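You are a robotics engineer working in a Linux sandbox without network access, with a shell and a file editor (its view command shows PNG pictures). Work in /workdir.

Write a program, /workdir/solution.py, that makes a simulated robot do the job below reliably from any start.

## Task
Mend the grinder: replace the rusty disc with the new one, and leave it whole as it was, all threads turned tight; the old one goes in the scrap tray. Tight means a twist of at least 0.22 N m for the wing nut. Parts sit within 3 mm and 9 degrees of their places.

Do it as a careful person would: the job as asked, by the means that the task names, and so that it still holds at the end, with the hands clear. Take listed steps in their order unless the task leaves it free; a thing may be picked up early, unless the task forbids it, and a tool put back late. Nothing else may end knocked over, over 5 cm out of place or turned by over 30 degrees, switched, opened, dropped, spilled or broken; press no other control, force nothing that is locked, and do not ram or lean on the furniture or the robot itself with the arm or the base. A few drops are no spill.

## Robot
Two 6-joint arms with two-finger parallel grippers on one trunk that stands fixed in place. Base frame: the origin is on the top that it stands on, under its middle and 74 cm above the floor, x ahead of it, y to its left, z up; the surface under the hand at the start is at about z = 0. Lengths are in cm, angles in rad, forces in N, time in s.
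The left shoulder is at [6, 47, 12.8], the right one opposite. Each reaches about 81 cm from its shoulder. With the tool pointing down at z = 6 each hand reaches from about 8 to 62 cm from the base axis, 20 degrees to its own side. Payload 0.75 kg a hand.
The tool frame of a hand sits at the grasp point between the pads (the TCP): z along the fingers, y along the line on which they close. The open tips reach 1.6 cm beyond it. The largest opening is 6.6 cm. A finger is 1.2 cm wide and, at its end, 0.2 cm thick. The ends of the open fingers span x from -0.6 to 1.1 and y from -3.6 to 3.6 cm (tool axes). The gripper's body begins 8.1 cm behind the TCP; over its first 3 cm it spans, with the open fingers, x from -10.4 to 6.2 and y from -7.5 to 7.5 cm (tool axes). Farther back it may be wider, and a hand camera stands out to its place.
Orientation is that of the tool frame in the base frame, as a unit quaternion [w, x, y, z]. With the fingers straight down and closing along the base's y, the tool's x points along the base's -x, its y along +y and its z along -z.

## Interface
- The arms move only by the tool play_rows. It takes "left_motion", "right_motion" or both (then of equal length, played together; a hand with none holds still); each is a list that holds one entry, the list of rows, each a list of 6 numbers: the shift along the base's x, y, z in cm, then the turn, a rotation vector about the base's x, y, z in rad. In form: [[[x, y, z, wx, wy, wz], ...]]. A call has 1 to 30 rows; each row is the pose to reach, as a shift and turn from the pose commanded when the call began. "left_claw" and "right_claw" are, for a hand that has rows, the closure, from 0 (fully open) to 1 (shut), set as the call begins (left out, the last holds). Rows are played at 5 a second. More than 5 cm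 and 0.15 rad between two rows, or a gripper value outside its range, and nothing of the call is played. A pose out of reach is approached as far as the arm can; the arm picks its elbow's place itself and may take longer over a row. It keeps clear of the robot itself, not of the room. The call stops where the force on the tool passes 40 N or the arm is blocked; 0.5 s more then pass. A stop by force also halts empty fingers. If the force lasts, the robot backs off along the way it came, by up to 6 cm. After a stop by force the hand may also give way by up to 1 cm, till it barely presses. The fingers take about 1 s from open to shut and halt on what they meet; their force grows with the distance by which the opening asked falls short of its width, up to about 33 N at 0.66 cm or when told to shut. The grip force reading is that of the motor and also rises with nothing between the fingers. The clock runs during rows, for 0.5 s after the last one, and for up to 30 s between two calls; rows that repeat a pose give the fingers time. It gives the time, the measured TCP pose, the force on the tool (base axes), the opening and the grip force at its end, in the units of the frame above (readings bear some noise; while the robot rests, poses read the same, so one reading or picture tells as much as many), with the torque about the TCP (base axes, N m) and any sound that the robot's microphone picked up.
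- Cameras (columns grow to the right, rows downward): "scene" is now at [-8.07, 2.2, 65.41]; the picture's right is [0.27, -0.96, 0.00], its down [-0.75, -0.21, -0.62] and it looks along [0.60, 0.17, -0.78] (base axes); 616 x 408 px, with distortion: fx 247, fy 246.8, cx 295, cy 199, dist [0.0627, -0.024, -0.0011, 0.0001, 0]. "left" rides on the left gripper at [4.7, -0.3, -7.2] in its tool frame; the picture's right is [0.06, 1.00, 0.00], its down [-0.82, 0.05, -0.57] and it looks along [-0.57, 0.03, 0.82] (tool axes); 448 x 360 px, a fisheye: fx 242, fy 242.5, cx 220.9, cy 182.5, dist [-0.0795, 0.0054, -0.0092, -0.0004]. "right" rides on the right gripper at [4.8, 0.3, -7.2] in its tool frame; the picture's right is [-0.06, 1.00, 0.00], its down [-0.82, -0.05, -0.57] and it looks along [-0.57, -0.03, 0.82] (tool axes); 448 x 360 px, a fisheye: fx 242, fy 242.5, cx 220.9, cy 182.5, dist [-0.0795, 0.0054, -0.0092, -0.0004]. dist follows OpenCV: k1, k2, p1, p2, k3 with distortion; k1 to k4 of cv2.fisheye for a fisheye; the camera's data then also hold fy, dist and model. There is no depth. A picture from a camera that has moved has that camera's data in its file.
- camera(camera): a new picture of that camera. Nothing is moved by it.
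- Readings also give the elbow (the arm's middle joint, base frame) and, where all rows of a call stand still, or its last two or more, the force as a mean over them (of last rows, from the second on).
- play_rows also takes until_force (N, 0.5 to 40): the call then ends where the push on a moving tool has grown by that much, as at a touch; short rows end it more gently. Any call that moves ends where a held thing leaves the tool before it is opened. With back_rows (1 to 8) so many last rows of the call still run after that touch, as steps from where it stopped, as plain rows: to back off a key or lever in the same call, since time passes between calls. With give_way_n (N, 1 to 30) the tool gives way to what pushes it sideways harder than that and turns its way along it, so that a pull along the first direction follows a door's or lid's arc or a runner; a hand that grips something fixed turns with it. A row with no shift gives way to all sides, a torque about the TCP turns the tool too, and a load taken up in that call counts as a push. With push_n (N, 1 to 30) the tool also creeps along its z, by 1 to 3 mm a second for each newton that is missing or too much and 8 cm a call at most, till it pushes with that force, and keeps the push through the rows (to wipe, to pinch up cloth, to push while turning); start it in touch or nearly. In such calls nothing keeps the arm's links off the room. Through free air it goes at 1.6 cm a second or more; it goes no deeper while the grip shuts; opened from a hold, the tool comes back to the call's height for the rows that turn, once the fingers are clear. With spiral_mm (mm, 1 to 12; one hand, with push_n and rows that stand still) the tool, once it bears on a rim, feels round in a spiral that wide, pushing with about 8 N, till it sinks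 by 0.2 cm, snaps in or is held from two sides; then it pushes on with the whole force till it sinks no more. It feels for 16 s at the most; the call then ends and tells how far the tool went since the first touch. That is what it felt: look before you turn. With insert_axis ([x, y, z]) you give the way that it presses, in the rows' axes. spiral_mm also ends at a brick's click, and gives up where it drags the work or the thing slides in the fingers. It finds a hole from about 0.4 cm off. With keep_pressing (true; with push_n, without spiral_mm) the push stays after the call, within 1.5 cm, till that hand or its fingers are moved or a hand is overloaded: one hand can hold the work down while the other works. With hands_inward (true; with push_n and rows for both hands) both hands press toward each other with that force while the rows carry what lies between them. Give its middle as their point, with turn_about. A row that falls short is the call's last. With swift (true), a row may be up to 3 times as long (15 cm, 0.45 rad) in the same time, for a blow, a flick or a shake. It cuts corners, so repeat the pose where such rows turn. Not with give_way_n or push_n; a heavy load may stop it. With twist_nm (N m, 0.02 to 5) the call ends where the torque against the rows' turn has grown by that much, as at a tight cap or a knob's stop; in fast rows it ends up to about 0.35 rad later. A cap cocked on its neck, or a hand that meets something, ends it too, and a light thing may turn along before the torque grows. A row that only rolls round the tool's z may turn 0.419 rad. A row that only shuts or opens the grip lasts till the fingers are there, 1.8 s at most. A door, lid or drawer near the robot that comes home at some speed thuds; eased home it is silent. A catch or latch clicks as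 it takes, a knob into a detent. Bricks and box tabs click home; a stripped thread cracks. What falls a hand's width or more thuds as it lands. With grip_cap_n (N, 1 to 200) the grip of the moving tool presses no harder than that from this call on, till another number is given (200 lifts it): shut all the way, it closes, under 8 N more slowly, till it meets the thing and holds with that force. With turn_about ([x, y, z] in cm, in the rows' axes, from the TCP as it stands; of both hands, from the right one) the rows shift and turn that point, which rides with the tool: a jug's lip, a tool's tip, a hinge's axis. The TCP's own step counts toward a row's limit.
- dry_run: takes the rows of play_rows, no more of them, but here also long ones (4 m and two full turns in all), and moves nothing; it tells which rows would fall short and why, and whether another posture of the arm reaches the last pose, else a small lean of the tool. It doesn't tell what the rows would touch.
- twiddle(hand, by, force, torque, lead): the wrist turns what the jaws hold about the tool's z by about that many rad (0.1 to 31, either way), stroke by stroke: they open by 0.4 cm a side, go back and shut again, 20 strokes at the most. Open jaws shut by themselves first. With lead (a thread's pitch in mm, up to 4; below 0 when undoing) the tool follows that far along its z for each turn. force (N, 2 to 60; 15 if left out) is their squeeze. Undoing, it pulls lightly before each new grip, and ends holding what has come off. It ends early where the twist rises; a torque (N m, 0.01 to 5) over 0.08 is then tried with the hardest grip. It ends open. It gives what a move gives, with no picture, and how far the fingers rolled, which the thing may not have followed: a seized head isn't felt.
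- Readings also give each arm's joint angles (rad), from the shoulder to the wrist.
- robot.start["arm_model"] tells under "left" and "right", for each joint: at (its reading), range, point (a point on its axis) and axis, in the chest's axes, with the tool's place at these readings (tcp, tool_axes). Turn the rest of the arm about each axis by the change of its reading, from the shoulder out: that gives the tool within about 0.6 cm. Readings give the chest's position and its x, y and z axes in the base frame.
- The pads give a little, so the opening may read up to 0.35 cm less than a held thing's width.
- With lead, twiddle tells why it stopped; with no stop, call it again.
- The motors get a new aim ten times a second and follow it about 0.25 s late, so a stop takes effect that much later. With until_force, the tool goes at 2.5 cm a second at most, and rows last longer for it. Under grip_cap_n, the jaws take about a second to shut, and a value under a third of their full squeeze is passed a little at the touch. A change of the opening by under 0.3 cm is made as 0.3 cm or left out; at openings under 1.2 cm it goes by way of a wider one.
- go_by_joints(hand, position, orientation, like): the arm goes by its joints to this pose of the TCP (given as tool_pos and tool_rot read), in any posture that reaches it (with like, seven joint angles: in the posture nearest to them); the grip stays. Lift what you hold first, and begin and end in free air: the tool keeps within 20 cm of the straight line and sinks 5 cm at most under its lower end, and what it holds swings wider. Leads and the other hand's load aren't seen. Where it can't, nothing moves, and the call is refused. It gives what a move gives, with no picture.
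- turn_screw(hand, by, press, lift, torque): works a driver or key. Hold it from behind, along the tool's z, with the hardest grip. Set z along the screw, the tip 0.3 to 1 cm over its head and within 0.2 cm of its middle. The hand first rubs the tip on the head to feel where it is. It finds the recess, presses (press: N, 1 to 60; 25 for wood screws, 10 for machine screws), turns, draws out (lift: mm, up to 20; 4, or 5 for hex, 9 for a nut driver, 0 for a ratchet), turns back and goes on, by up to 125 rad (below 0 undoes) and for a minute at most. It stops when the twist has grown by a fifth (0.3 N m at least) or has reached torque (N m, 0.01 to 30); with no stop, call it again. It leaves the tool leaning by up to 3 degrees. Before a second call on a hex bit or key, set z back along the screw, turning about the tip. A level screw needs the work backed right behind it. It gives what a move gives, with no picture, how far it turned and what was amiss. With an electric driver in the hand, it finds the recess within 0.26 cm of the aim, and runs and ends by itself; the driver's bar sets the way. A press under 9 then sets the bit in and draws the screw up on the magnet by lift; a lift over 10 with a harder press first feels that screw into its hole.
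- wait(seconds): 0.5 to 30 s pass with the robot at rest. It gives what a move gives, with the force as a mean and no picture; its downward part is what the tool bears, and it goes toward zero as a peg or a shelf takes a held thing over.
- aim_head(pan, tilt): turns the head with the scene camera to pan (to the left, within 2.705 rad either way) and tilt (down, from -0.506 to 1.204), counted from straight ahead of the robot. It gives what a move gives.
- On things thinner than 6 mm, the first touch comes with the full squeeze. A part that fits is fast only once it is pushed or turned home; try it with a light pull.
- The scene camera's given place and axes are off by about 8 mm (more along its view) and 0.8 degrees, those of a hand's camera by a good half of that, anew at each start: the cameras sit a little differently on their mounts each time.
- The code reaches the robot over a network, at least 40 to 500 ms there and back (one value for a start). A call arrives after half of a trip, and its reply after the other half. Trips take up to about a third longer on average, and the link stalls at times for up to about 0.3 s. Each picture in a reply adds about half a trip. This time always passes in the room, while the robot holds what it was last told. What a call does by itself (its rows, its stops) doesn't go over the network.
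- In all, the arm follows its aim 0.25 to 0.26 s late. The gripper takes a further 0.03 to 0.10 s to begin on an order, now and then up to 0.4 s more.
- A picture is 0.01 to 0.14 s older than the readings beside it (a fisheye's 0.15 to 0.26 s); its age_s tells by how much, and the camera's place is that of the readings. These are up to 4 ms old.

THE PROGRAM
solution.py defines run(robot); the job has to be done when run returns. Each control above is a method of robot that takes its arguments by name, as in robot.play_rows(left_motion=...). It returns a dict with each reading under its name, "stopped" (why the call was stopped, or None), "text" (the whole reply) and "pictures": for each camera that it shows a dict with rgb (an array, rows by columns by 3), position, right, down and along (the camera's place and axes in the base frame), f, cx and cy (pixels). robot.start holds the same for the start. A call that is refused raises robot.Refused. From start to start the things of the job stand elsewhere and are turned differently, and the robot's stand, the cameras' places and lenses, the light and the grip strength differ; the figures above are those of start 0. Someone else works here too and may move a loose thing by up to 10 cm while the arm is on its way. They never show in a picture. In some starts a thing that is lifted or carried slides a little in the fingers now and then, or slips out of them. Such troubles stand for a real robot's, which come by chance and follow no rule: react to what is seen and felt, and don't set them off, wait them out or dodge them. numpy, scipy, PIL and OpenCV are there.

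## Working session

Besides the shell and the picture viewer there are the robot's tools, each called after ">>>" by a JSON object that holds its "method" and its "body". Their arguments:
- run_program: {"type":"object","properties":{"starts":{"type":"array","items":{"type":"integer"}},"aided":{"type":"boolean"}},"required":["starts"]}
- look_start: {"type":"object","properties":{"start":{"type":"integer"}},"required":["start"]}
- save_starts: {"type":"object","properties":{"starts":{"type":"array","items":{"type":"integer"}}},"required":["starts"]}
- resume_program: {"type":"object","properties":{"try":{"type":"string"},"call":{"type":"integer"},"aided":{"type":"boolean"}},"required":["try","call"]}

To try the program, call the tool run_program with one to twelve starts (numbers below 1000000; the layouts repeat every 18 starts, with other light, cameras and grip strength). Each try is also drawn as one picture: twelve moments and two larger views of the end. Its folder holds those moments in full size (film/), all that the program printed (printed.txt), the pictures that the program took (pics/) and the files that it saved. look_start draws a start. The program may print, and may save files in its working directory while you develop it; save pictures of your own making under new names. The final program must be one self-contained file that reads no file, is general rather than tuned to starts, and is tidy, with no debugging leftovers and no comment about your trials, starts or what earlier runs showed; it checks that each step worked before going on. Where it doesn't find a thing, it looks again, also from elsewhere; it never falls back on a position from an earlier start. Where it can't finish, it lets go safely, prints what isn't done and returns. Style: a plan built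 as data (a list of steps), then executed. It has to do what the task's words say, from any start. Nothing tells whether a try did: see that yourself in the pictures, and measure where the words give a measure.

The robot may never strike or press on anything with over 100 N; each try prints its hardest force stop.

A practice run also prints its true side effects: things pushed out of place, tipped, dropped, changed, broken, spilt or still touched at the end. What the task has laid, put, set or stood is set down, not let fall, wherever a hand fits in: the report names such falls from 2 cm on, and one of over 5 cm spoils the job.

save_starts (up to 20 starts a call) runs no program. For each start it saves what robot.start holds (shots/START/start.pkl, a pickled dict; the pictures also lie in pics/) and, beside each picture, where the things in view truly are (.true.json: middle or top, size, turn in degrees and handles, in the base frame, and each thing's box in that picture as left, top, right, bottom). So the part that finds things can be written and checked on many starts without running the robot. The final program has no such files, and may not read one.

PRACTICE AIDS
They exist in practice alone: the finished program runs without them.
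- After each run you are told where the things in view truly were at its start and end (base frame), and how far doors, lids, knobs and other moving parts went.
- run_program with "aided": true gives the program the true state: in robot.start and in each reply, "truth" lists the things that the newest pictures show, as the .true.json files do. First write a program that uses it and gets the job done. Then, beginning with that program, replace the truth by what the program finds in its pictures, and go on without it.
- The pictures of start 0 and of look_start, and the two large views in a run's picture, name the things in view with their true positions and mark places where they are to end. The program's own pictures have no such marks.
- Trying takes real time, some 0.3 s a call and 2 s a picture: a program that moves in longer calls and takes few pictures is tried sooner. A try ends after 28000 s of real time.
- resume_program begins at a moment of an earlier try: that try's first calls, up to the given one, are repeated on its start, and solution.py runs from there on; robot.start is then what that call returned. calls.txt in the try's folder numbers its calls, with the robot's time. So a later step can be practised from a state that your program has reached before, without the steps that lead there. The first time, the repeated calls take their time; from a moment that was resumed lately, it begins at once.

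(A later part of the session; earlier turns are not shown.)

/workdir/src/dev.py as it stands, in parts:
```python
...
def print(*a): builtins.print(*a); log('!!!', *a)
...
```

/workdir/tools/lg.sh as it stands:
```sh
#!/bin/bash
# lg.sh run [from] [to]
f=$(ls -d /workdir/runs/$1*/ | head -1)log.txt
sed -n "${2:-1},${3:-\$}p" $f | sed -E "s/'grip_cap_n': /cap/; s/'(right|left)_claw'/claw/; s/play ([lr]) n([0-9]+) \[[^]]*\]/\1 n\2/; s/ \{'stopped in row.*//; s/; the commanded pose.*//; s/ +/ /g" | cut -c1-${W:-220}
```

```bash
cd /workdir && cat src/b_shapes.py src/b2_parts.py src/c_vision.py src/c2_table.py
```

```text
# ---------------------------------------------------------------- shapes of the parts

def ring(radius, z, sides=24, y=0.0, phase=0.0):
    a = np.arange(sides) * 2 * PI / sides + phase
    return np.c_[radius * np.cos(a), y + radius * np.sin(a), np.full(sides, float(z))]


def rod(radius, z0, z1, sides=24, y=0.0, top=None, phase=0.0):
    return ring(radius, z0, sides, y, phase), ring(top or radius, z1, sides, y, phase)


def level_rod(radius, x0, x1, z, top=None):
    return tuple(p[:, [2, 0, 1]] for p in rod(radius, x0, x1, 32, z, top))


def block(x0, x1, y0, y1, z0, z1):
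    return tuple(np.array([[x0, y0, z], [x1, y0, z], [x1, y1, z], [x0, y1, z]], float) for z in (z0, z1))


class Shape:
    """A body made of convex prisms, with lines marked on its faces; covers only hide things."""

    def __init__(self, solids=(), marks=(), covers=()):
        self.solids, self.marks, self.covers = list(solids), list(marks), list(covers)
        self.hulls, ends, faces = [], [], []
        for k, (a, b) in enumerate(self.solids + self.covers):
            a1, b1 = np.roll(a, -1, 0), np.roll(b, -1, 0)
            corners = np.vstack([a, b])
            middle = corners.mean(0)
            sides = unit(np.cross(b1 - a, b - a1))
            sides *= np.sign(np.sum(sides * (a - middle), 1))[:, None]
            cap = unit(np.cross(a, a1).sum(0))
            cap *= np.sign(cap @ (a.mean(0) - middle))
            normals = np.vstack([sides, cap, -cap])
            reach = np.linalg.norm(corners - middle, axis=1).max()
            self.hulls.append((normals, (corners @ normals.T).max(0), middle, reach))
            if k < len(self.solids):
                caps = np.tile(cap, (len(a), 1))
                ends += [np.stack(e, 1) for e in ((a, a1), (b, b1), (a1, b1))]
                faces += [np.stack([sides, f], 1) for f in (caps, -caps, np.roll(sides, -1, 0))]
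        creases = [np.sum(f[:, 0] * f[:, 1], 1) < 0.75 for f in faces]
        for line, normal in self.marks:
            count = len(line) if len(line) > 2 else 1
            ends.append(np.stack([line, np.roll(line, -1, 0)], 1)[:count])
            faces.append(np.tile(np.asarray(normal, float), (count, 2, 1)))
            creases.append(np.ones(count, bool))
        if ends:
            self.ends, self.faces, self.creases = map(np.concatenate, (ends, faces, creases))

    @staticmethod
    def joined(members, hiding=()):
        def at(prisms, T):
            return [(apply(T, a), apply(T, b)) for a, b in prisms]
        return Shape([p for s, T in members for p in at(s.solids, T)],
                     [(apply(T, line), T[:3, :3] @ n) for s, T in members for line, n in s.marks],
                     [p for s, T in members for p in at(s.covers, T)]
                     + [p for s, T in hiding for p in at(s.solids + s.covers, T)])

    def hides(self, eye, points, margin=-0.02):
        hidden = np.zeros(len(points), bool)
        sight = eye - points
        for normals, offsets, middle, reach in self.hulls:
            t = np.clip(np.sum((middle - points) * sight, 1) / np.sum(sight * sight, 1), 0, 1)
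            near = np.linalg.norm(points + sight * t[:, None] - middle, axis=1) < reach + 2 * abs(margin)
            k = np.flatnonzero(near & ~hidden)
            if len(k):
                rate = sight[k] @ normals.T
                rate[np.abs(rate) < 1e-9] = 1e-9
                t = (offsets + margin - points[k] @ normals.T) / rate
                enter, leave = np.where(rate < 0, t, 0).max(1), np.where(rate > 0, t, 1).min(1)
                hidden[k[np.maximum(enter, 0) < np.minimum(leave, 1)]] = True
        return hidden

    def clearance(self, points):
        """About how far the nearest of the points stays outside."""
        return min((points @ normals.T - offsets).max(1).min() for normals, offsets, _, _ in self.hulls)

    def outline(self, eye, spacing):
        """Evenly spaced points and tangents on the edges that show from eye."""
        sight = eye - self.ends.mean(1)
        facing = np.einsum("eij,ej->ei", self.faces, sight) > 0
        shown = (facing[:, 0] != facing[:, 1]) | (facing[:, 0] & self.creases)
        start, run, sight = self.ends[shown, 0], np.diff(self.ends[shown], axis=1)[:, 0], sight[shown]
        length = np.linalg.norm(np.cross(run, sight), axis=1) / np.sum(sight * sight, 1) / spacing
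        total = np.cumsum(length)
        at = np.arange(0.5, length.sum())
        k = np.searchsorted(total, at)
        points = start[k] + run[k] * (1 - (total[k] - at) / length[k])[:, None]
        clear = ~self.hides(eye, points)
        return points[clear], unit(run[k])[clear]


def fingers(opening):
    """The two fingers in the tool frame; their free edges are the marks."""
    marks, covers = [], []
    for side in (1, -1):
        def at(*points):
            return np.array([[x, side * (opening / 2 + y), z] for x, y, z in points])
        for line in (((0.62, 0, TIP), (0.03, 0, TIP)),
                     ((0.857, 0.271, 1.4), (1.543, 1.747, -2.0)),
                     ((-0.240, 0.023, 1.4), (-1.549, 0.388, -2.2))):
            marks.append((at(*line), (0, 0, -1)))
        tip = at((0.78, 0.03, TIP), (0.78, 0.15, TIP), (-0.13, 0.15, TIP), (-0.13, 0.03, TIP))
        root = at((2.15, 0.7, -5.4), (2.15, 3.15, -5.4), (-2.65, 3.15, -5.4), (-2.65, 0.78, -5.4))
        covers.append((tip, root))
        covers.append(tuple(at((2.3, 1.0, z), (2.3, 6, z), (0, 6, z), (0, 1.0, z)) for z in (-3.3, -6)))
    return Shape(marks=marks), Shape(covers=covers)
TIP = 1.6                       # the fingertips lie this far beyond the TCP
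STUD_Y, STUD_TOP = 6.2, 17.2    # in the grinder's frame: z up its shaft, y along the yoke, x to the hopper
SHAFT_TOP = 15.1
UPWARD = (0, 0, 1)


def square(half, z):
    return ring(half * math.sqrt(2), z, 4, phase=PI / 4)


def post(y):
    return [rod(0.75, 11.62, 15.3, 16, y), rod(0.3, 15.3, 16.95, 12, y), rod(0.3, 16.95, STUD_TOP, 12, y, 0.19)]


def rib(angle):
    return tuple(apply(spin(angle), face) for face in block(1.3, 3.82, -0.11, 0.11, 0.52, 0.8))


def wing(side):
    profile = np.array([(0.6, 0.1), (1.25, 0.41), (1.78, 1.26), (1.63, 1.9), (1.33, 2.02), (0.9, 1.8), (0.6, 0.87)])
    return tuple(np.c_[np.full(len(profile), x), profile * [side, 1]] for x in (-0.18, 0.18))


FRAME = Shape([block(-6.96, 6.91, -7.96, 7.96, 0, 3.07), rod(2.36, 3.07, 11.36), rod(4.17, 11.36, 12.2, 32),
               block(-0.87, 0.87, -7.05, 7.05, 10.75, 11.62), *post(STUD_Y), *post(-STUD_Y),
               (square(0.51, 12.2), square(0.51, 14.85)), (square(0.51, 14.85), square(0.35, SHAFT_TOP)),
               level_rod(1.18, -8.68, 0, 6.95), block(-9.33, -8.68, -2.3, 2.3, 3.85, 9.64),
               block(-15.4, -14.47, -1.68, 1.68, 7.24, 7.79),
               level_rod(1.27, 2.1, 7.4, 7.59, 4.06), level_rod(4.06, 7.4, 9.75, 7.59, 4.17)])
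DISC = Shape([rod(4.18, 0, 0.52, 32), rod(1.34, 0.52, 2.02), *(rib(k * PI / 4) for k in (1, 3, 5, 7))],
             [(square(0.523, 2.02), UPWARD)])
COLLAR = Shape([rod(1.36, 0, 0.98)], [(ring(0.738, 0.98), UPWARD)])
YOKE = Shape([block(-1.085, 1.085, -7.4, 7.4, 0, 1.0), rod(0.985, 1.0, 1.77), rod(1.045, 2.09, 2.94)],
             [(ring(0.36, 1.0, 12, y), UPWARD) for y in (STUD_Y, -STUD_Y)])
NUT = Shape([rod(0.7, 0, 0.92, 16), wing(1), wing(-1)], [(ring(0.32, 0.92, 12), UPWARD)])
TRAY = Shape(marks=[(np.vstack([apply(spin(k * PI / 2), ring(1.5, 2.2, 12)[:4] + [6, 6, 0]) for k in range(4)]), UPWARD)])
ROBOT = Shape([rod(6, 0, 12, 12), rod(3.5, 12, 45, 12),
               *(tuple(face + [6, 0, 0] for face in rod(11, 0, 22, 12, y)) for y in (47, -47))])


# ---------------------------------------------------------------- fitting shapes to pictures

EDGE = 0.035                    # brightness step that counts as half an edge


class View:
    """A picture with its lens; T is where the camera is taken to be."""

    def __init__(self, picture):
        self.rgb = np.asarray(picture["rgb"])
        self.T = pose(picture["position"], orthonormal([picture[k] for k in ("right", "down", "along")]))
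        self.focal = np.array([picture["f"], picture.get("fy", picture["f"])])
        self.centre = np.array([picture["cx"], picture["cy"]])
        self.dist = np.array(picture["dist"], float)
        self.fisheye = picture["model"] == "fisheye"
        height, width = self.rgb.shape[:2]
        self.size = np.array([width, height])
        self.pixels = np.stack(np.meshgrid(np.arange(width), np.arange(height)), -1)
        self.valid = np.zeros((height, width), bool)
        self.valid[2:-2, 2:-2] = True
        if self.fisheye:
            self.valid &= np.linalg.norm((self.pixels - self.centre) / self.focal, axis=2) < 0.93
        image = self.rgb.astype(np.float32)
        self.image = cv2.GaussianBlur(image * float(0.6 / np.percentile(image[self.valid], 85)), (0, 0), 0.6)
        self.hiding = []
        self._edge_maps = None

    def project(self, X):
        k = self.dist
        if self.fisheye:
            r = np.hypot(X[..., 0], X[..., 1]) + 1e-12
            t = np.arctan2(r, X[..., 2])
            s = np.minimum(t * t, 1.7)
            m = X[..., :2] * (t * (1 + s * (k[0] + s * (k[1] + s * (k[2] + s * k[3])))) / r)[..., None]
        else:
            x, y = X[..., 0] / X[..., 2], X[..., 1] / X[..., 2]
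            r2 = x * x + y * y
            s = np.minimum(r2, 2.5)
            g = 1 + s * (k[0] + s * (k[1] + s * k[4]))
            m = np.stack([x * g + 2 * k[2] * x * y + k[3] * (r2 + 2 * x * x),
                          y * g + 2 * k[3] * x * y + k[2] * (r2 + 2 * y * y)], -1)
        return m * self.focal + self.centre

    def index(self, uv):
        i = np.clip(np.round(uv), 0, self.size - 1).astype(int)
        return i[..., 1], i[..., 0]

    def shows(self, X):
        """Which points (camera frame) lie in the picture, unhidden."""
        shown = self.valid[self.index(self.project(X))] & (X[:, 2] > 0.3 * np.linalg.norm(X, axis=1))
        for shape, T in self.hiding:
            back = inv(T)
            shown[shown] = ~shape.hides(back[:3, 3], apply(back, X[shown]), 0.1)
        return shown

    def outline(self, shape, T, spacing):
        """Points of the shape's visible edges, their pixels and their normals in the picture."""
        points, tangents = shape.outline(inv(T)[:3, 3], spacing)
        X = apply(T, points)
        uv = self.project(X)
        along = unit(self.project(X + 0.01 * tangents @ T[:3, :3].T) - uv)
        shown = self.shows(X)
        return points[shown], uv[shown], (along[:, ::-1] * [1, -1])[shown]

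    def edges_across(self, uv, normals, reach):
        """Offsets and strengths of the four clearest edges along each normal."""
        offsets = np.arange(-reach - 1, reach + 1.01, 0.5)
        profile = 0
        for side in (-1.2, 0, 1.2):
            at = uv + side * normals[:, ::-1] * [1, -1]
            grid = (at[:, None] + normals[:, None] * offsets[:, None]).astype(np.float32)
            profile = profile + cv2.remap(self.image, grid, None, cv2.INTER_CUBIC,
                                          borderMode=cv2.BORDER_REPLICATE) / 3
        slope = np.linalg.norm(profile[:, 2:] - profile[:, :-2], axis=2)
        a, b, c = slope[:, :-2], slope[:, 1:-1], slope[:, 2:]
        peaks = np.where((b >= a) & (b > c), b, 0)
        where = offsets[2:-2] + 0.25 * (a - c) / np.minimum(a - 2 * b + c, -1e-6)
        best = np.argsort(-peaks, 1)[:, :4]
        power = np.take_along_axis(peaks, best, 1) ** 2
        return np.where(power > 0, np.take_along_axis(where, best, 1), 0), power / (power + EDGE ** 2)

    def edge_maps(self):
        """Edge strength for each of twelve directions, coarsely and finely blurred."""
        if self._edge_maps is None:
            gx, gy = (cv2.Sobel(self.image, cv2.CV_32F, *d) / 8 for d in ((1, 0), (0, 1)))
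            xx, xy, yy = (gx * gx).sum(2), (gx * gy).sum(2), (gy * gy).sum(2)
            power = xx + yy + 1e-9
            maps = []
            for a in np.arange(12) * PI / 12:
                c, s = math.cos(a), math.sin(a)
                share = (c * c * xx + 2 * c * s * xy + s * s * yy) / power
                maps.append((share ** 4 * power / (power + EDGE ** 2) * self.valid).astype(np.float32))
            self._edge_maps = [np.stack([cv2.GaussianBlur(cv2.dilate(m, disk(grow)), (0, 0), blur) for m in maps])
                               for grow, blur in ((5, 2.5), (3, 1.2))]
        return self._edge_maps


def disk(size):
    return cv2.getStructuringElement(cv2.MORPH_ELLIPSE, (size, size))


class Fit:
    """A pose in the camera frame, its covariance, and the share of the outline found in the picture."""

    def __init__(self, T, cov, score=0.0, count=0, strain=0.0):
        self.T, self.cov, self.score, self.count, self.strain = T, cov, score, count, strain

    def is_good(self):
        return self.score > 0.4 and self.count > 40

    def merit(self):
        return self.score * self.count / (self.count + 15) - 0.003 * self.strain


def edge_rates(view, T, points, normals):
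    X = apply(T, points)
    uv = view.project(X)
    g = np.stack([np.sum((view.project(X + 0.01 * T[:3, k]) - uv) * normals, 1) * 100 for k in range(3)], 1)
    return np.c_[g, np.cross(points, g)]


def refine(view, shape, T, guess, cov, spacing=0.01, reaches=(5, 3, 2)):
    """Draws the shape's outline from T onto the nearest edges, held to the guess by cov."""
    stiffness = np.linalg.inv(cov)
    for reach in reaches:
        points, uv, normals = view.outline(shape, T, spacing)
        if len(points) < 12:
            return Fit(T, cov)
        offsets, strength = view.edges_across(uv, normals, reach)
        J, pull, step = edge_rates(view, T, points, normals), step_between(guess, T), np.zeros(6)
        for width in np.geomspace(max(reach / 2, 0.7), max(reach / 6, 0.5), 6):
            w = strength * np.exp(-0.5 * ((offsets - (J @ step)[:, None]) / width) ** 2)
            total = w.sum(1) + 1e-9
            weight = total / (total + 0.25) / (1 + width * width)
            H = J.T @ (J * weight[:, None]) + stiffness
            step = np.linalg.solve(H, J.T @ (weight * (w * offsets).sum(1) / total) - stiffness @ pull)
        T = moved(T, step)
    found = (strength * np.exp(-0.5 * ((offsets - (J @ step)[:, None]) / 0.7) ** 2)).max(1)
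    pull = step_between(guess, T)
    return Fit(T, np.linalg.inv(H), found.mean(), len(points), pull @ stiffness @ pull)


def search(view, shape, guess, cov, spacing=0.01, tries=2500, finalists=4):
    """The best pose of the shape within cov of the guess, by a random search and refinement."""
    points, _, normals = view.outline(shape, guess, spacing)
    if len(points) < 12:
        return Fit(guess, cov)
    rng = np.random.default_rng(0)
    pick = rng.permutation(len(points))[:200]
    points, normals = points[pick], normals[pick]
    bins = np.round(np.arctan2(normals[:, 1], normals[:, 0]) / PI * 12).astype(int) % 12
    root = np.linalg.cholesky(cov)
    J = edge_rates(view, guess, points, normals) @ root
    metric = J.T @ J / len(points)

    def scores(Z, maps):
        steps = Z @ root.T
        X = apply(guess, points @ rot(steps[:, 3:]).transpose(0, 2, 1) + steps[:, None, :3])
        return maps[(bins, *view.index(view.project(X)))].mean(1) - 0.002 * np.sum(Z * Z, 1)

    coarse, fine = view.edge_maps()
    Z = rng.normal(size=(tries, 6))
    Z = np.vstack([np.zeros(6), Z[np.argsort(-scores(Z, coarse))[:31]]])
    for maps, pixels in ((coarse, 5), (coarse, 3), (coarse, 2.5), (fine, 2), (fine, 1.5), (fine, 1)):
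        jitter = np.linalg.cholesky(np.linalg.inv(6 * metric / pixels ** 2 + 4 * np.eye(6)))
        brood = Z[:, None] + rng.normal(size=(len(Z), 20, 6)) @ jitter.T
        brood[:, 0] = Z
        score = scores(brood.reshape(-1, 6), maps).reshape(len(Z), -1)
        Z = brood[np.arange(len(Z)), score.argmax(1)]
    chosen = []
    for z in Z[np.argsort(-score.max(1))]:
        if len(chosen) < finalists and all((z - y) @ metric @ (z - y) > 1 for y in chosen):
            chosen.append(z)
    return max((refine(view, shape, moved(guess, root @ z), guess, cov, spacing) for z in chosen), key=Fit.merit)


# ---------------------------------------------------------------- colours on the table

CELL = 0.25
GRID = np.stack(np.meshgrid(np.arange(-4, 60, CELL), np.arange(-46, 46, CELL), indexing="ij"), -1)

# Lower and upper bounds of log(red / green), log(blue / green) and log(brightness), less those of the table.
STEEL = (-0.55, 0.17, -0.75), (-0.1, 0.8, 2)
BRASS = (-0.4, -3, -1.2), (0.35, -0.2, 2)
RED = (0.27, 0.0, -1.5), (3, 0.5, 0.3)
RUST = (0.09, -0.1, -1.4), (0.45, 0.35, -0.2)
GREEN = (-3, -0.3, -2), (-0.5, 0.35, 1)


def overhead(view, height):
    """The picture's colours on a level plane, cell by cell, against the table's; NaN where it is hidden."""
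    level = np.log(cv2.GaussianBlur(view.rgb.astype(np.float32), (0, 0), 0.6) + 4)
    tints = np.stack([level[..., 0] - level[..., 1], level[..., 2] - level[..., 1], level.mean(2)], -1)
    wooden = view.valid & (tints[..., 0] > 0.1) & (tints[..., 1] < -0.12) & (tints[..., 2] > 3.8)
    tints -= np.median(tints[wooden if wooden.any() else view.valid], 0)
    X = apply(inv(view.T) @ up(height), np.pad(GRID, ((0, 0), (0, 0), (0, 1))))
    cells = cv2.remap(tints, view.project(X).astype(np.float32), None, cv2.INTER_LINEAR)
    cells[~view.shows(X.reshape(-1, 3)).reshape(X.shape[:2])] = np.nan
    return cells


def patches(view, colour, height, area):
    """Poses on the table under the patches of a colour that cover about so many square cm, y along each."""
    cells = overhead(view, height)
    mask = np.all((cells > colour[0]) & (cells < colour[1]), -1)
    count, labels = cv2.connectedComponents(cv2.dilate(mask.astype(np.uint8), disk(11)))
    found = []
    for k in range(1, count):
        points = GRID[mask & (labels == k)]
        if 0.3 < len(points) * CELL ** 2 / area < 3:
            x, y = np.linalg.eigh(np.cov(points.T))[1][:, 1]
            found.append(pose((*points.mean(0), 0)) @ spin(math.atan2(-x, y)))
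    return found


def room_on_table(view):
    """For each cell, the distance to the nearest one that is not seen to be bare table."""
    cells = overhead(view, 0)
    seen = np.isfinite(cells[..., 0])
    red, blue, light = np.moveaxis(np.nan_to_num(cells), 2, 0)

    def near(values, reach):
        return cv2.GaussianBlur(values, (0, 0), reach / CELL)
    bare = seen & (np.abs(near(red, 0.6)) < 0.09) & (np.abs(near(blue, 0.6)) < 0.11) & (near(light, 0.6) > -0.8)
    bare &= near(red - 0.2 * light, 1.3) > -0.07
    return cv2.distanceTransform(np.pad(bare, 1).astype(np.uint8), cv2.DIST_L2, 5)[1:-1, 1:-1] * CELL
```

```bash
cd /workdir && grep -n ">>> fit" runs/020_start0/log.txt; W=260 tools/lg.sh 020 $(grep -n ">>> fit" runs/020_start0/log.txt | cut -d: -f1) | head -90
```

```text
418:>>> fit new disc
>>> fit new disc
> pick_up new disc
> find new disc
#244 camera scene
 fit joined score 0.65 n 462 strain 2.4 step [0.18 -0.31 -1.13 -0.44 -0.26 0.55] sd [0.09 0.05 0.15 0.28 0.30 0.24] [22.88 0.43 -1.19] lean 0.5 hd 0
> travel 
#245 t526 l n12 -> [29.03 25.47 23.18] lean 0.2 hd 0 F [-0.40 0.20 0.70] Tz 0.01 op 4.51 gf 0.0 
#246 t529 l n9 -> [21.70 28.13 25.99] lean 0.6 hd -0 F [-2.40 1.90 -3.40] Tz -0.02 op 4.51 gf 0.0 
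> travel 
#247 t531 r n7 -> [23.41 -28.69 22.77] lean 0.4 hd -0 F [0.70 0.00 -1.50] Tz -0.01 op 4.42 gf 0.1 
#248 t534 r n11 -> [23.47 -28.64 8.05] lean 0.2 hd -0 F [0.90 0.70 -1.10] Tz -0.04 op 4.42 gf 0.2 
#249 camera right
 best DISC score 0.64 n 611 strain 3.4 step [0.29 0.04 0.71 -0.80 0.97 50.80] sd [0.01 0.01 0.02 0.24 0.29 0.13] [23.54 -28.50 0.71] lean 1.2 hd 97
 fit DISC score 0.65 n 609 strain 0.9 step [-0.01 -0.00 0.70 -0.30 0.87 -0.35] sd [0.01 0.01 0.02 0.24 0.28 0.13] [23.54 -28.50 0.70] lean 0.9 hd 97
#250 t536 r n1 {cap200, claw: 0.32} -> [23.43 -28.68 8.00] lean 0.2 hd -0 F [0.39 0.53 -0.91] Tz -0.05 op 4.42 gf 0.0 
> travel 
#251 t538 r n7 -> [23.85 -28.36 6.23] lean 0.9 hd 6 F [0.40 1.10 -0.90] Tz -0.03 op 4.42 gf 0.1 
#252 camera right
 fit DISC score 0.61 n 672 strain 0.5 step [-0.01 0.03 0.03 0.19 -0.25 -0.05] sd [0.00 0.01 0.01 0.18 0.23 0.10] [23.46 -28.55 0.67] lean 0.6 hd 97
#253 t541 r n7 -> [23.81 -28.46 4.51] lean 1.1 hd 6 F [2.60 1.20 0.10] Tz 0.03 op 4.42 gf 0.1 
#254 camera right
 fit DISC score 0.56 n 750 strain 2.6 step [0.02 0.00 0.03 -0.15 -0.41 0.34] sd [0.00 0.01 0.01 0.14 0.17 0.09] [23.49 -28.51 0.69] lean 0.4 hd 97
#255 t544 r n6 -> [23.80 -28.46 3.28] lean 0.4 hd 7 F [2.30 2.50 -1.50] Tz 0.05 op 4.42 gf 0.2 
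> take new disc 
#256 t545 r n1 {cap30, claw: 1.0} -> [23.84 -28.41 3.33] lean 0.4 hd 7 F [1.39 1.25 -0.64] Tz 0.0 op 2.72 gf 32.6 
#257 t549 r n12 {'until_force': 18} -> [23.61 -28.63 6.27] lean 0.2 hd 7 F [-0.10 0.20 -3.00] Tz -0.01 op 2.72 gf 33.0 
< take None [([23.1, -28.6, 4.8], 98.0, 0)] [([20.0, 1.0, 8.6], -90.0, 0)]
> bring_over new disc 
> travel 
#258 t552 r n12 -> [23.20 -28.99 22.86] lean 0.1 hd 8 F [-1.60 -1.40 -4.50] Tz 0.02 op 2.72 gf 32.6 
#259 t556 r n17 -> [22.83 1.20 22.24] lean 0.2 hd 90 F [1.10 4.20 0.20] Tz -0.03 op 2.72 gf 32.7 
#260 t558 r n7 -> [22.80 1.24 17.85] lean 0.9 hd 90 F [1.60 3.10 -2.40] Tz 0.0 op 2.72 gf 32.2 
#261 camera right
 fit DISC score 0.63 n 684 strain 0.2 step [0.02 -0.03 0.01 -0.08 -0.44 0.91] sd [0.00 0.00 0.01 0.14 0.17 0.11] [22.73 0.90 15.24] lean 1.1 hd -180
 fit joined score 0.60 n 472 strain 0.4 step [0.08 0.08 -0.03 -0.08 0.04 0.25] sd [0.01 0.02 0.01 0.15 0.06 0.06] [22.78 0.82 -0.10] lean 0.1 hd -0
#262 t561 r n5 -> [22.92 1.21 18.32] lean 0.3 hd 89 F [2.30 7.00 -1.30] Tz 0.0 op 2.72 gf 32.8 
#263 camera right
 fit DISC score 0.65 n 683 strain 0.0 step [-0.00 -0.00 0.01 0.13 -0.06 0.00] sd [0.00 0.00 0.01 0.14 0.16 0.11] [22.87 0.91 15.64] lean 0.1 hd 179
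 fit joined score 0.60 n 458 strain 0.1 step [-0.00 -0.00 0.00 -0.06 0.00 -0.02] sd [0.01 0.02 0.01 0.15 0.06 0.06] [22.78 0.82 -0.07] lean 0.1 hd -0
#264 t563 r n5 -> [22.75 1.10 17.94] lean 0.4 hd 89 F [-0.20 -0.30 -3.90] Tz 0.04 op 2.72 gf 32.5 
#265 t565 r n5 -> [22.75 1.09 17.99] lean 0.0 hd 89 F [0.00 1.50 -1.40] Tz 0.0 op 2.72 gf 32.9 
#266 t567 r n5 -> [22.85 1.21 18.08] lean 0.6 hd 89 F [2.10 6.40 -0.10] Tz 0.05 op 2.72 gf 33.0 
#267 t569 r n5 -> [22.77 1.02 17.91] lean 0.2 hd 89 F [-2.40 -4.30 -5.30] Tz 0.0 op 2.72 gf 32.9 
#268 t570 r n5 -> [22.78 1.11 17.97] lean 0.3 hd 89 F [1.70 2.10 -2.60] Tz 0.02 op 2.72 gf 33.0 
#269 t572 r n5 -> [22.76 1.12 17.99] lean 0.3 hd 89 F [-1.00 -2.60 -4.20] Tz -0.02 op 2.72 gf 32.7 
#270 t574 r n5 -> [22.76 1.19 17.95] lean 0.5 hd 89 F [-1.70 -1.70 -4.60] Tz 0.0 op 2.72 gf 32.9 
#271 t576 r n5 -> [22.82 1.11 18.19] lean 0.5 hd 89 F [-1.70 -5.40 -4.90] Tz -0.03 op 2.72 gf 32.9 
#272 t578 r n5 -> [22.78 1.22 17.72] lean 0.4 hd 89 F [1.30 3.60 -1.60] Tz 0.01 op 2.72 gf 32.9 
#273 t579 r n22 {'until_force': 6} -> [22.79 1.18 16.37] lean 0.2 hd 89 F [2.80 6.40 -0.30] Tz 0.0 op 2.72 gf 32.8 stopped in row 5 (right hand): the force on the tool changed by as much as was asked
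< bring_over 1.6122814153059783 [([22.8, 1.0, 14.9], 180.0, 0)] [([20.0, 1.0, 8.6], -90.0, 0)]
!!! fit new disc: the new disc does not go down on to its seat
> recover 
#274 t580 r n1 {cap30, claw: 1.0} -> [22.84 1.18 15.83] lean 0.3 hd 89 F [2.56 7.53 -0.62] Tz -0.01 op 2.72 gf 33.8 
#275 t583 r n11 -> [22.75 0.85 19.86] lean 0.4 hd 89 F [-0.70 -4.20 -4.60] Tz -0.01 op 2.72 gf 33.1 
> bring_over new disc 
> travel 
#276 t585 r n5 -> [22.77 0.97 18.80] lean 0.2 hd 89 F [-0.30 1.10 -2.00] Tz 0.0 op 2.72 gf 33.1 
#277 camera right
 fit DISC score 0.64 n 683 strain 0.0 step [0.00 0.00 -0.00 0.03 -0.00 0.13] sd [0.00 0.00 0.01 0.14 0.16 0.11] [22.72 0.64 16.16] lean 0.5 hd -180
 fit joined score 0.60 n 460 strain 0.3 step [0.01 -0.01 0.00 0.10 -0.02 -0.02] sd [0.01 0.02 0.01 0.11 0.06 0.06] [22.79 0.81 -0.07] lean 0.1 hd -0
#278 t588 r n6 -> [22.82 1.13 18.02] lean 0.1 hd 89 F [2.50 6.10 -1.40] Tz 0.02 op 2.72 gf 32.5 
#279 t590 r n5 -> [22.80 1.12 17.98] lean 0.0 hd 89 F [1.90 6.40 0.00] Tz -0.02 op 2.72 gf 32.9 
#280 t592 r n5 -> [22.77 0.98 18.15] lean 0.5 hd 89 F [-0.90 -4.70 -5.10] Tz 0.0 op 2.72 gf 33.5 
#281 t593 r n5 -> [22.81 1.12 18.36] lean 0.3 hd 89 F [-0.60 -1.50 -3.90] Tz 0.02 op 2.72 gf 32.9 
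#282 camera right
 fit DISC score 0.65 n 685 strain 0.0 step [-0.00 -0.00 -0.00 -0.01 0.02 0.08] sd [0.00 0.00 0.01 0.14 0.16 0.11] [22.78 0.82 15.73] lean 0.1 hd 180
 fit joined score 0.60 n 460 strain 0.1 step [-0.01 0.02 -0.00 0.03 0.01 -0.01] sd [0.01 0.02 0.01 0.12 0.06 0.06] [22.78 0.81 -0.07] lean 0.1 hd -0
#283 t596 r n5 -> [22.79 1.01 17.75] lean 0.5 hd 89 F [-2.20 -5.40 -5.00] Tz -0.04 op 2.72 gf 32.9 
#284 t598 r n5 -> [22.78 1.11 17.77] lean 0.3 hd 89 F [-2.20 -4.60 -5.20] Tz 0.01 op 2.72 gf 32.7 
#285 t599 r n5 -> [22.89 1.26 18.15] lean 0.5 hd 89 F [2.10 5.20 -0.30] Tz 0.0 op 2.72 gf 32.7 
#286 t601 r n5 -> [22.83 1.14 17.88] lean 0.1 hd 89 F [1.70 3.90 -2.40] Tz 0.03 op 2.72 gf 33.0 
#287 t603 r n23 {'until_force': 6} -> [22.83 1.21 17.18] lean 0.0 hd 89 F [2.90 6.70 -0.70] Tz 0.0 op 2.72 gf 32.8 stopped in row 3 (right hand): the force on the tool changed by as much as was asked
< bring_over 2.4312322181208392 [([22.8, 1.0, 15.7], 179.0, 0)] [([20.0, 1.0, 8.6], -90.0, 0)]
!!! fit new disc: the new disc does not go down on to its seat
> recover 
#288 t604 r n1 {cap30, claw: 1.0} -> [22.88 1.21 16.68] lean 0.0 hd 89 F [2.97 7.91 -0.15] Tz 0.0 op 2.72 gf 32.9 
#289 t606 r n11 -> [22.78 0.91 20.52] lean 0.7 hd 89 F [-1.40 -5.30 -4.90] Tz -0.06 op 2.72 gf 32.6 
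> bring_over new disc 
> travel 
#290 t608 r n6 -> [22.76 0.85 18.67] lean 0.4 hd 89 F [-2.60 -5.40 -5.00] Tz -0.01 op 2.72 gf 33.3 
#291 camera right
 fit DISC score 0.66 n 684 strain 0.0 step [0.00 0.00 -0.00 -0.00 -0.02 0.03] sd [0.00 0.00 0.01 0.14 0.16 0.11] [22.69 0.55 16.02] lean 0.6 hd 180
 fit joined score 0.60 n 474 strain 0.3 step [0.00 0.02 -0.01 0.07 -0.02 0.04] sd [0.01 0.02 0.01 0.10 0.06 0.06] [22.79 0.82 -0.09] lean 0.1 hd -0
#292 t611 r n6 -> [22.81 1.09 18.17] lean 0.1 hd 89 F [-1.10 -3.00 -3.10] Tz -0.03 op 2.72 gf 32.9 
#293 camera right
 fit DISC score 0.65 n 681 strain 0.0 step [-0.00 -0.00 -0.00 -0.02 0.03 -0.07] sd [0.00 0.00 0.01 0.14 0.16 0.11] [22.78 0.79 15.54] lean 0.2 hd 180
 fit joined score 0.61 n 469 strain 0.2 step [0.00 0.01 0.02 0.00 0.01 -0.03] sd [0.01 0.02 0.01 0.11 0.06 0.06] [22.78 0.81 -0.06] lean 0.1 hd -0
#294 t614 r n5 -> [22.85 1.15 17.91] lean 0.2 hd 89 F [0.20 0.60 -3.00] Tz 0.02 op 2.72 gf 33.3 
#295 t615 r n23 {'until_force': 6} -> [22.82 1.21 17.16] lean 0.1 hd 89 F [2.70 5.80 0.20] Tz -0.03 op 2.72 gf 33.4 stopped in row 3 (right hand): the force on the tool changed by as much as was asked
< bring_over 2.4108213173869153 [([22.8, 1.0, 15.7], 179.0, 0)] [([20.0, 1.0, 8.6], -90.0, 0)]
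```

```bash
cd /workdir && grep -n "^#273" runs/020_start0/log.txt; cat > solution.py <<'EOF'
import numpy as np
def run(robot):
    def go(rows, **k):
        r = robot.play_rows(right_motion=[[list(map(float, x)) for x in rows]], **k)
        print(np.round(rows[-1], 2), k, r['right_tool_pos'], r['right_contact_force'], r['stopped'])
        return r
    def line(d, n): return [np.r_[np.array(d) * (i + 1) / n, 0, 0, 0] for i in range(n)]
    print(robot.start['right_tool_pos'])
    go(line([0, -10, -3], 6))
    go(line([0, 0, 3], 6)); go(line([0, 0, -3], 6)); go(line([0, 0, 3], 6))   # command z = z0
    print('--- stop experiment')
    r = go(line([0, 0, -4], 20), until_force=2)
    print(r['text'][:600])
    go([np.zeros(6)]); go([np.zeros(6)] * 3)
    go(line([0, 0, -2], 6)); go(line([0, 0, 5], 6))
    print('--- stop experiment 2: first row leads')
    rows = [np.r_[0.1, 0.2, -0.6 - 0.2 * i, 0, 0, 0] for i in range(20)]
    r = go(rows, until_force=2)
    go([np.zeros(6)]); go([np.zeros(6)] * 3)
    go(line([0, 0, -2], 6)); go(line([0, 0, 5], 6))
    print('--- stop experiment 3: upward')
    go(line([0, 0, -3], 6))
    r = go(line([0, 0, 4], 20), until_force=2)
    go([np.zeros(6)]); go([np.zeros(6)] * 3)
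    go(line([0, 0, 2], 6)); go(line([0, 0, -5], 6))
EOF
```

```text
466:#273 t579 play r n22 [0.09 0.20 -3.57 -0.01 0.00 -0.01] {'until_force': 6} -> [22.79 1.18 16.37] lean 0.2 hd 89 F [2.80 6.40 -0.30] Tz 0.0 op 2.72 gf 32.8 stopped in row 5 (right hand): the force on the tool changed by as much as was asked; the commanded pose now lies on the row's line, as far along as the tool got 
```

>>> {"method": "run_program", "body": {"starts": [0]}}

```text
start 0: the program ran to its end; ended at 33 s after 20 calls; force stops 0; side effects: none; picture: runs/021_start0/film.png
truly, at the start (base frame, cm): new disc middle [23.4, -28.4, 1.9], turned 97.0 degrees; brass collar middle [22.8, 1.0, 14.7], turned -90.0 degrees; red yoke middle [22.8, 1.0, 16.8], turned -90.0 degrees; wing nut middle [22.8, 7.2, 17.3], turned -90.0 degrees; wing nut middle [22.8, -5.2, 17.3], turned -90.0 degrees; rusty disc middle [22.8, 1.0, 13.2], turned -90.0 degrees; mill scrap top [28.2, 25.4, 0.4], turned -57.0 degrees; masa grinder middle [20.0, 1.0, 8.6], turned -90.0 degrees; spares board middle [28.9, -25.1, 0.5], turned -88.0 degrees; scrap tray middle [28.2, 25.4, 1.1], turned -57.0 degrees
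truly, at the end (base frame, cm): new disc middle [23.4, -28.4, 1.9], turned 97.0 degrees; brass collar middle [22.8, 1.0, 14.7], turned -90.0 degrees; red yoke middle [22.8, 1.0, 16.8], turned -90.0 degrees; wing nut middle [22.8, 7.2, 17.3], turned -90.0 degrees; wing nut middle [22.8, -5.2, 17.3], turned -90.0 degrees; rusty disc middle [22.8, 1.0, 13.2], turned -90.0 degrees; mill scrap top [28.2, 25.4, 0.4], turned -57.0 degrees; masa grinder middle [20.0, 1.0, 8.6], turned -90.0 degrees; spares board middle [28.9, -25.1, 0.5], turned -88.0 degrees; scrap tray middle [28.2, 25.4, 1.1], turned -57.0 degrees; pink t-shirt middle [58.6, -37.6, 3.3], its own corners (two of the hem, then the upper outer ends) [[49.3, -39.8, 0.6], [57.9, -41.7, 0.2], [66.4, -44.7, 0.2], [54.7, -28.3, 0.1]], the middle of its top edge [67.5, -34.1, 1.5], 22% lying open
5, -3.1] None
[ 0.  0. -3.  0.  0.  0.] {} [26.93, -20.62, 27.58] [3.3, 5.1, 2.2] None
[0. 0. 3. 0. 0. 0.] {} [26.71, -20.94, 30.74] [-2.3, -2.6, -3.7] None
--- stop experiment
[ 0.  0. -4.  0.  0.  0.] {'until_force': 2} [26.74, -20.9, 30.61] [-1.0, -2.4, -2.5] stopped in row 4 (right hand): the force on the tool changed by as much as was asked; the commanded pose now lies on the row's line, as far along as the tool got
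time_s: 9.4
left_tool_pos: [26.85, 10.71, 30.65]
left_tool_rot: [-0.003, 0.003, 1.0, 0.007]
left_contact_force: [-0.7, 0.6, 0.0]
left_ft_torque: [-0.01, -0.01, 0.03]
left_opening: 6.59
left_finger_force: 0.0
left_joint angles: [1.051, 0.284, 0.0, 0.922, 0.0, 1.951, 1.044]
left_elbow: [13.0, 34.69, 39.9]
right_tool_pos: [26.74, -20.9, 30.61]
right_tool_rot: [-0.004, -0.003, 1.0, -0.004]
right_contact_force: [-1.0, -2.4, -2.5]
right_ft_torque: [0.07, -0.09, -0.03]
right_opening: 6.59
right_finger_force: 0.1
right_joint angles: [0.899, -0.047, 0.0, 1.363, 0.002, 1.838, 0.894]
right_elbow: [8.78, 
[0. 0. 0. 0. 0. 0.] {} [26.74, -20.9, 30.62] [-2.0, -2.4, -2.0] None
[0. 0. 0. 0. 0. 0.] {} [26.74, -20.89, 30.64] [-1.4, -1.1, -2.9] None
[ 0.  0. -2.  0.  0.  0.] {} [26.92, -20.64, 28.52] [3.4, 4.5, 3.4] None
[0. 0. 5. 0. 0. 0.] {} [26.7, -20.96, 33.71] [-2.4, -3.3, -4.0] None
--- stop experiment 2: first row leads
[ 0.1  0.2 -4.4  0.   0.   0. ] {'until_force': 2} [26.8, -20.8, 33.62] [-3.2, -3.4, -3.6] stopped in row 3 (right hand): the force on the tool changed by as much as was asked; the commanded pose now lies on the row's line, as far along as the tool got
[0. 0. 0. 0. 0. 0.] {} [26.84, -20.73, 33.61] [-3.4, -3.1, -3.4] None
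[0. 0. 0. 0. 0. 0.] {} [26.84, -20.72, 33.63] [-2.0, -2.7, -3.8] None
[ 0.  0. -2.  0.  0.  0.] {} [27.09, -20.39, 31.4] [3.8, 5.0, 3.7] None
[0. 0. 5. 0. 0. 0.] {} [26.83, -20.69, 36.58] [-2.6, -3.3, -4.9] None
--- stop experiment 3: upward
[ 0.  0. -3.  0.  0.  0.] {} [27.07, -20.36, 33.32] [4.1, 4.1, 3.0] None
[0. 0. 4. 0. 0. 0.] {'until_force': 2} [27.03, -20.42, 33.32] [1.6, 2.8, 4.0] stopped in row 3 (right hand): the force on the tool changed by as much as was asked; the commanded pose now lies on the row's line, as far along as the tool got
[0. 0. 0. 0. 0. 0.] {} [27.06, -20.37, 33.06] [2.8, 4.3, 4.1] None
[0. 0. 0. 0. 0. 0.] {} [27.05, -20.38, 33.05] [3.6, 4.5, 4.0] None
[0. 0. 2. 0. 0. 0.] {} [26.78, -20.7, 35.36] [-2.1, -3.6, -5.3] None
[ 0.  0. -5.  0.  0.  0.] {} [27.01, -20.37, 30.04] [3.5, 4.1, 3.4] None
```

```bash
cd /workdir && head -8 runs/021_start0/printed.txt
```

```text
[26.79, -10.72, 30.63]
[  0. -10.  -3.   0.   0.   0.] {} [26.96, -20.58, 27.62] [3.6, 4.4, 3.1] None
[0. 0. 3. 0. 0. 0.] {} [26.7, -20.96, 30.8] [-2.6, -2.5, -3.1] None
[ 0.  0. -3.  0.  0.  0.] {} [26.93, -20.62, 27.58] [3.3, 5.1, 2.2] None
[0. 0. 3. 0. 0. 0.] {} [26.71, -20.94, 30.74] [-2.3, -2.6, -3.7] None
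--- stop experiment
[ 0.  0. -4.  0.  0.  0.] {'until_force': 2} [26.74, -20.9, 30.61] [-1.0, -2.4, -2.5] stopped in row 4 (right hand): the force on the tool changed by as much as was asked; the commanded pose now lies on the row's line, as far along as the tool got
time_s: 9.4
```

```bash
cd /workdir && cat > solution.py <<'EOF'
import numpy as np
def run(robot):
    c = np.zeros(3)
    def go(rows, **k):
        r = robot.play_rows(right_motion=[[list(map(float, x)) for x in rows]], **k)
        print(np.round(rows[-1][:3], 2), k, r['right_tool_pos'], r['right_contact_force'], (r['stopped'] or '')[:20])
        return r
    def line(d, n): return [np.r_[np.array(d) * (i + 1) / n, 0, 0, 0] for i in range(n)]
    print(robot.start['right_tool_pos'])
    go(line([13, -4, -3], 6)); go(line([0, 0, -20], 10))
    go(line([0, 0, -3], 10)); go(line([0, 0, 3], 10)); go(line([0, 0, -3], 10))
    for k in range(2):
        print('--- touch')
        go(line([0, 0, -5], 25), until_force=5)
        go([np.zeros(6)] * 3)
        go(line([0, 0, 6], 20)); go(line([0, 0, -3], 10))
    print('--- false stop up')
    go(line([0, 0, 3], 15), until_force=2)
    go([np.zeros(6)] * 3)
    go(line([0, 0, 3], 10)); go(line([0, 0, -3], 10))
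    go(line([0, 0, 3], 10))
    print('--- false stop down')
    go(line([0, 0, -3], 15), until_force=2)
    go([np.zeros(6)] * 3)
    go(line([0, 0, -3], 10)); go(line([0, 0, 3], 10))
EOF
```

```text
(no output)
```

>>> {"method": "run_program", "body": {"starts": [0]}}

```text
start 0: the program ran to its end; ended at 60 s after 22 calls; force stops 0; side effects: none; picture: runs/022_start0/film.png
truly, at the start (base frame, cm): new disc middle [23.4, -28.4, 1.9], turned 97.0 degrees; brass collar middle [22.8, 1.0, 14.7], turned -90.0 degrees; red yoke middle [22.8, 1.0, 16.8], turned -90.0 degrees; wing nut middle [22.8, 7.2, 17.3], turned -90.0 degrees; wing nut middle [22.8, -5.2, 17.3], turned -90.0 degrees; rusty disc middle [22.8, 1.0, 13.2], turned -90.0 degrees; mill scrap top [28.2, 25.4, 0.4], turned -57.0 degrees; masa grinder middle [20.0, 1.0, 8.6], turned -90.0 degrees; spares board middle [28.9, -25.1, 0.5], turned -88.0 degrees; scrap tray middle [28.2, 25.4, 1.1], turned -57.0 degrees
truly, at the end (base frame, cm): new disc middle [23.4, -28.4, 1.9], turned 97.0 degrees; brass collar middle [22.8, 1.0, 14.7], turned -90.0 degrees; red yoke middle [22.8, 1.0, 16.8], turned -90.0 degrees; wing nut middle [22.8, 7.2, 17.3], turned -90.0 degrees; wing nut middle [22.8, -5.2, 17.3], turned -90.0 degrees; rusty disc middle [22.8, 1.0, 13.2], turned -90.0 degrees; mill scrap top [28.2, 25.4, 0.4], turned -57.0 degrees; spares board middle [28.9, -25.1, 0.5], turned -88.0 degrees; masa grinder middle [20.0, 1.0, 8.6], turned -90.0 degrees; pink t-shirt middle [58.6, -37.6, 3.3], its own corners (two of the hem, then the upper outer ends) [[49.3, -39.8, 0.6], [57.9, -41.7, 0.2], [66.4, -44.7, 0.2], [54.7, -28.3, 0.1]], the middle of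 its top edge [67.5, -34.1, 1.5], 22% lying open; scrap tray middle [28.2, 25.4, 1.1], turned -57.0 degrees
[26.79, -10.72, 30.63]
[13. -4. -3.] {} [39.82, -14.92, 27.63] [-5.0, -4.8, -4.1] 
[  0.   0. -20.] {} [39.63, -14.94, 8.13] [0.5, 1.4, 2.2] 
[ 0.  0. -3.] {} [39.61, -14.92, 5.15] [1.8, 1.3, 2.5] 
[0. 0. 3.] {} [39.28, -15.25, 6.37] [0.0, 0.5, -2.5] 
[ 0.  0. -3.] {} [39.64, -14.87, 5.14] [1.1, 0.2, 1.8] 
--- touch
[ 0.  0. -5.] {'until_force': 5} [39.55, -14.95, 1.94] [0.5, -0.1, 0.9] stopped in row 19 (r
[0. 0. 0.] {} [39.51, -14.99, 1.94] [2.7, 3.8, 1.9] 
[0. 0. 6.] {} [39.26, -15.32, 6.77] [0.7, 0.7, -2.3] 
[ 0.  0. -3.] {} [39.65, -14.96, 5.61] [0.8, 0.2, 2.1] 
--- touch
[ 0.  0. -5.] {'until_force': 5} [39.65, -14.95, 1.93] [2.1, 2.1, 3.0] stopped in row 21 (r
[0. 0. 0.] {} [39.52, -15.08, 1.95] [-0.2, 0.7, 0.5] 
[0. 0. 6.] {} [39.4, -15.26, 6.78] [0.3, 0.1, -3.2] 
[ 0.  0. -3.] {} [39.65, -14.98, 5.54] [-0.3, 0.7, 1.6] 
--- false stop up
[0. 0. 3.] {'until_force': 2} [39.4, -15.23, 5.48] [-0.8, 0.5, 0.5] stopped in row 5 (ri
[0. 0. 0.] {} [39.41, -15.21, 5.48] [-1.9, -0.1, 0.0] 
[0. 0. 3.] {} [39.32, -15.31, 7.36] [0.6, 0.8, -1.9] 
[ 0.  0. -3.] {} [39.68, -14.94, 6.13] [0.7, 1.3, 2.1] 
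[0. 0. 3.] {} [39.31, -15.31, 7.36] [-0.2, 0.6, -3.1] 
--- false stop down
[ 0.  0. -3.] {'until_force': 2} [39.5, -15.14, 7.44] [2.6, 0.5, 0.3] stopped in row 4 (ri
[0. 0. 0.] {} [39.59, -15.05, 7.41] [3.0, 2.9, 1.1] 
[ 0.  0. -3.] {} [39.65, -14.95, 5.08] [0.4, 0.0, 2.3] 
[0. 0. 3.] {} [39.3, -15.3, 6.29] [0.4, -0.1, -3.0]
```

```bash
cd /workdir && cat runs/022_start0/printed.txt
```

```text
[26.79, -10.72, 30.63]
[13. -4. -3.] {} [39.82, -14.92, 27.63] [-5.0, -4.8, -4.1] 
[  0.   0. -20.] {} [39.63, -14.94, 8.13] [0.5, 1.4, 2.2] 
[ 0.  0. -3.] {} [39.61, -14.92, 5.15] [1.8, 1.3, 2.5] 
[0. 0. 3.] {} [39.28, -15.25, 6.37] [0.0, 0.5, -2.5] 
[ 0.  0. -3.] {} [39.64, -14.87, 5.14] [1.1, 0.2, 1.8] 
--- touch
[ 0.  0. -5.] {'until_force': 5} [39.55, -14.95, 1.94] [0.5, -0.1, 0.9] stopped in row 19 (r
[0. 0. 0.] {} [39.51, -14.99, 1.94] [2.7, 3.8, 1.9] 
[0. 0. 6.] {} [39.26, -15.32, 6.77] [0.7, 0.7, -2.3] 
[ 0.  0. -3.] {} [39.65, -14.96, 5.61] [0.8, 0.2, 2.1] 
--- touch
[ 0.  0. -5.] {'until_force': 5} [39.65, -14.95, 1.93] [2.1, 2.1, 3.0] stopped in row 21 (r
[0. 0. 0.] {} [39.52, -15.08, 1.95] [-0.2, 0.7, 0.5] 
[0. 0. 6.] {} [39.4, -15.26, 6.78] [0.3, 0.1, -3.2] 
[ 0.  0. -3.] {} [39.65, -14.98, 5.54] [-0.3, 0.7, 1.6] 
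--- false stop up
[0. 0. 3.] {'until_force': 2} [39.4, -15.23, 5.48] [-0.8, 0.5, 0.5] stopped in row 5 (ri
[0. 0. 0.] {} [39.41, -15.21, 5.48] [-1.9, -0.1, 0.0] 
[0. 0. 3.] {} [39.32, -15.31, 7.36] [0.6, 0.8, -1.9] 
[ 0.  0. -3.] {} [39.68, -14.94, 6.13] [0.7, 1.3, 2.1] 
[0. 0. 3.] {} [39.31, -15.31, 7.36] [-0.2, 0.6, -3.1] 
--- false stop down
[ 0.  0. -3.] {'until_force': 2} [39.5, -15.14, 7.44] [2.6, 0.5, 0.3] stopped in row 4 (ri
[0. 0. 0.] {} [39.59, -15.05, 7.41] [3.0, 2.9, 1.1] 
[ 0.  0. -3.] {} [39.65, -14.95, 5.08] [0.4, 0.0, 2.3] 
[0. 0. 3.] {} [39.3, -15.3, 6.29] [0.4, -0.1, -3.0] 
```

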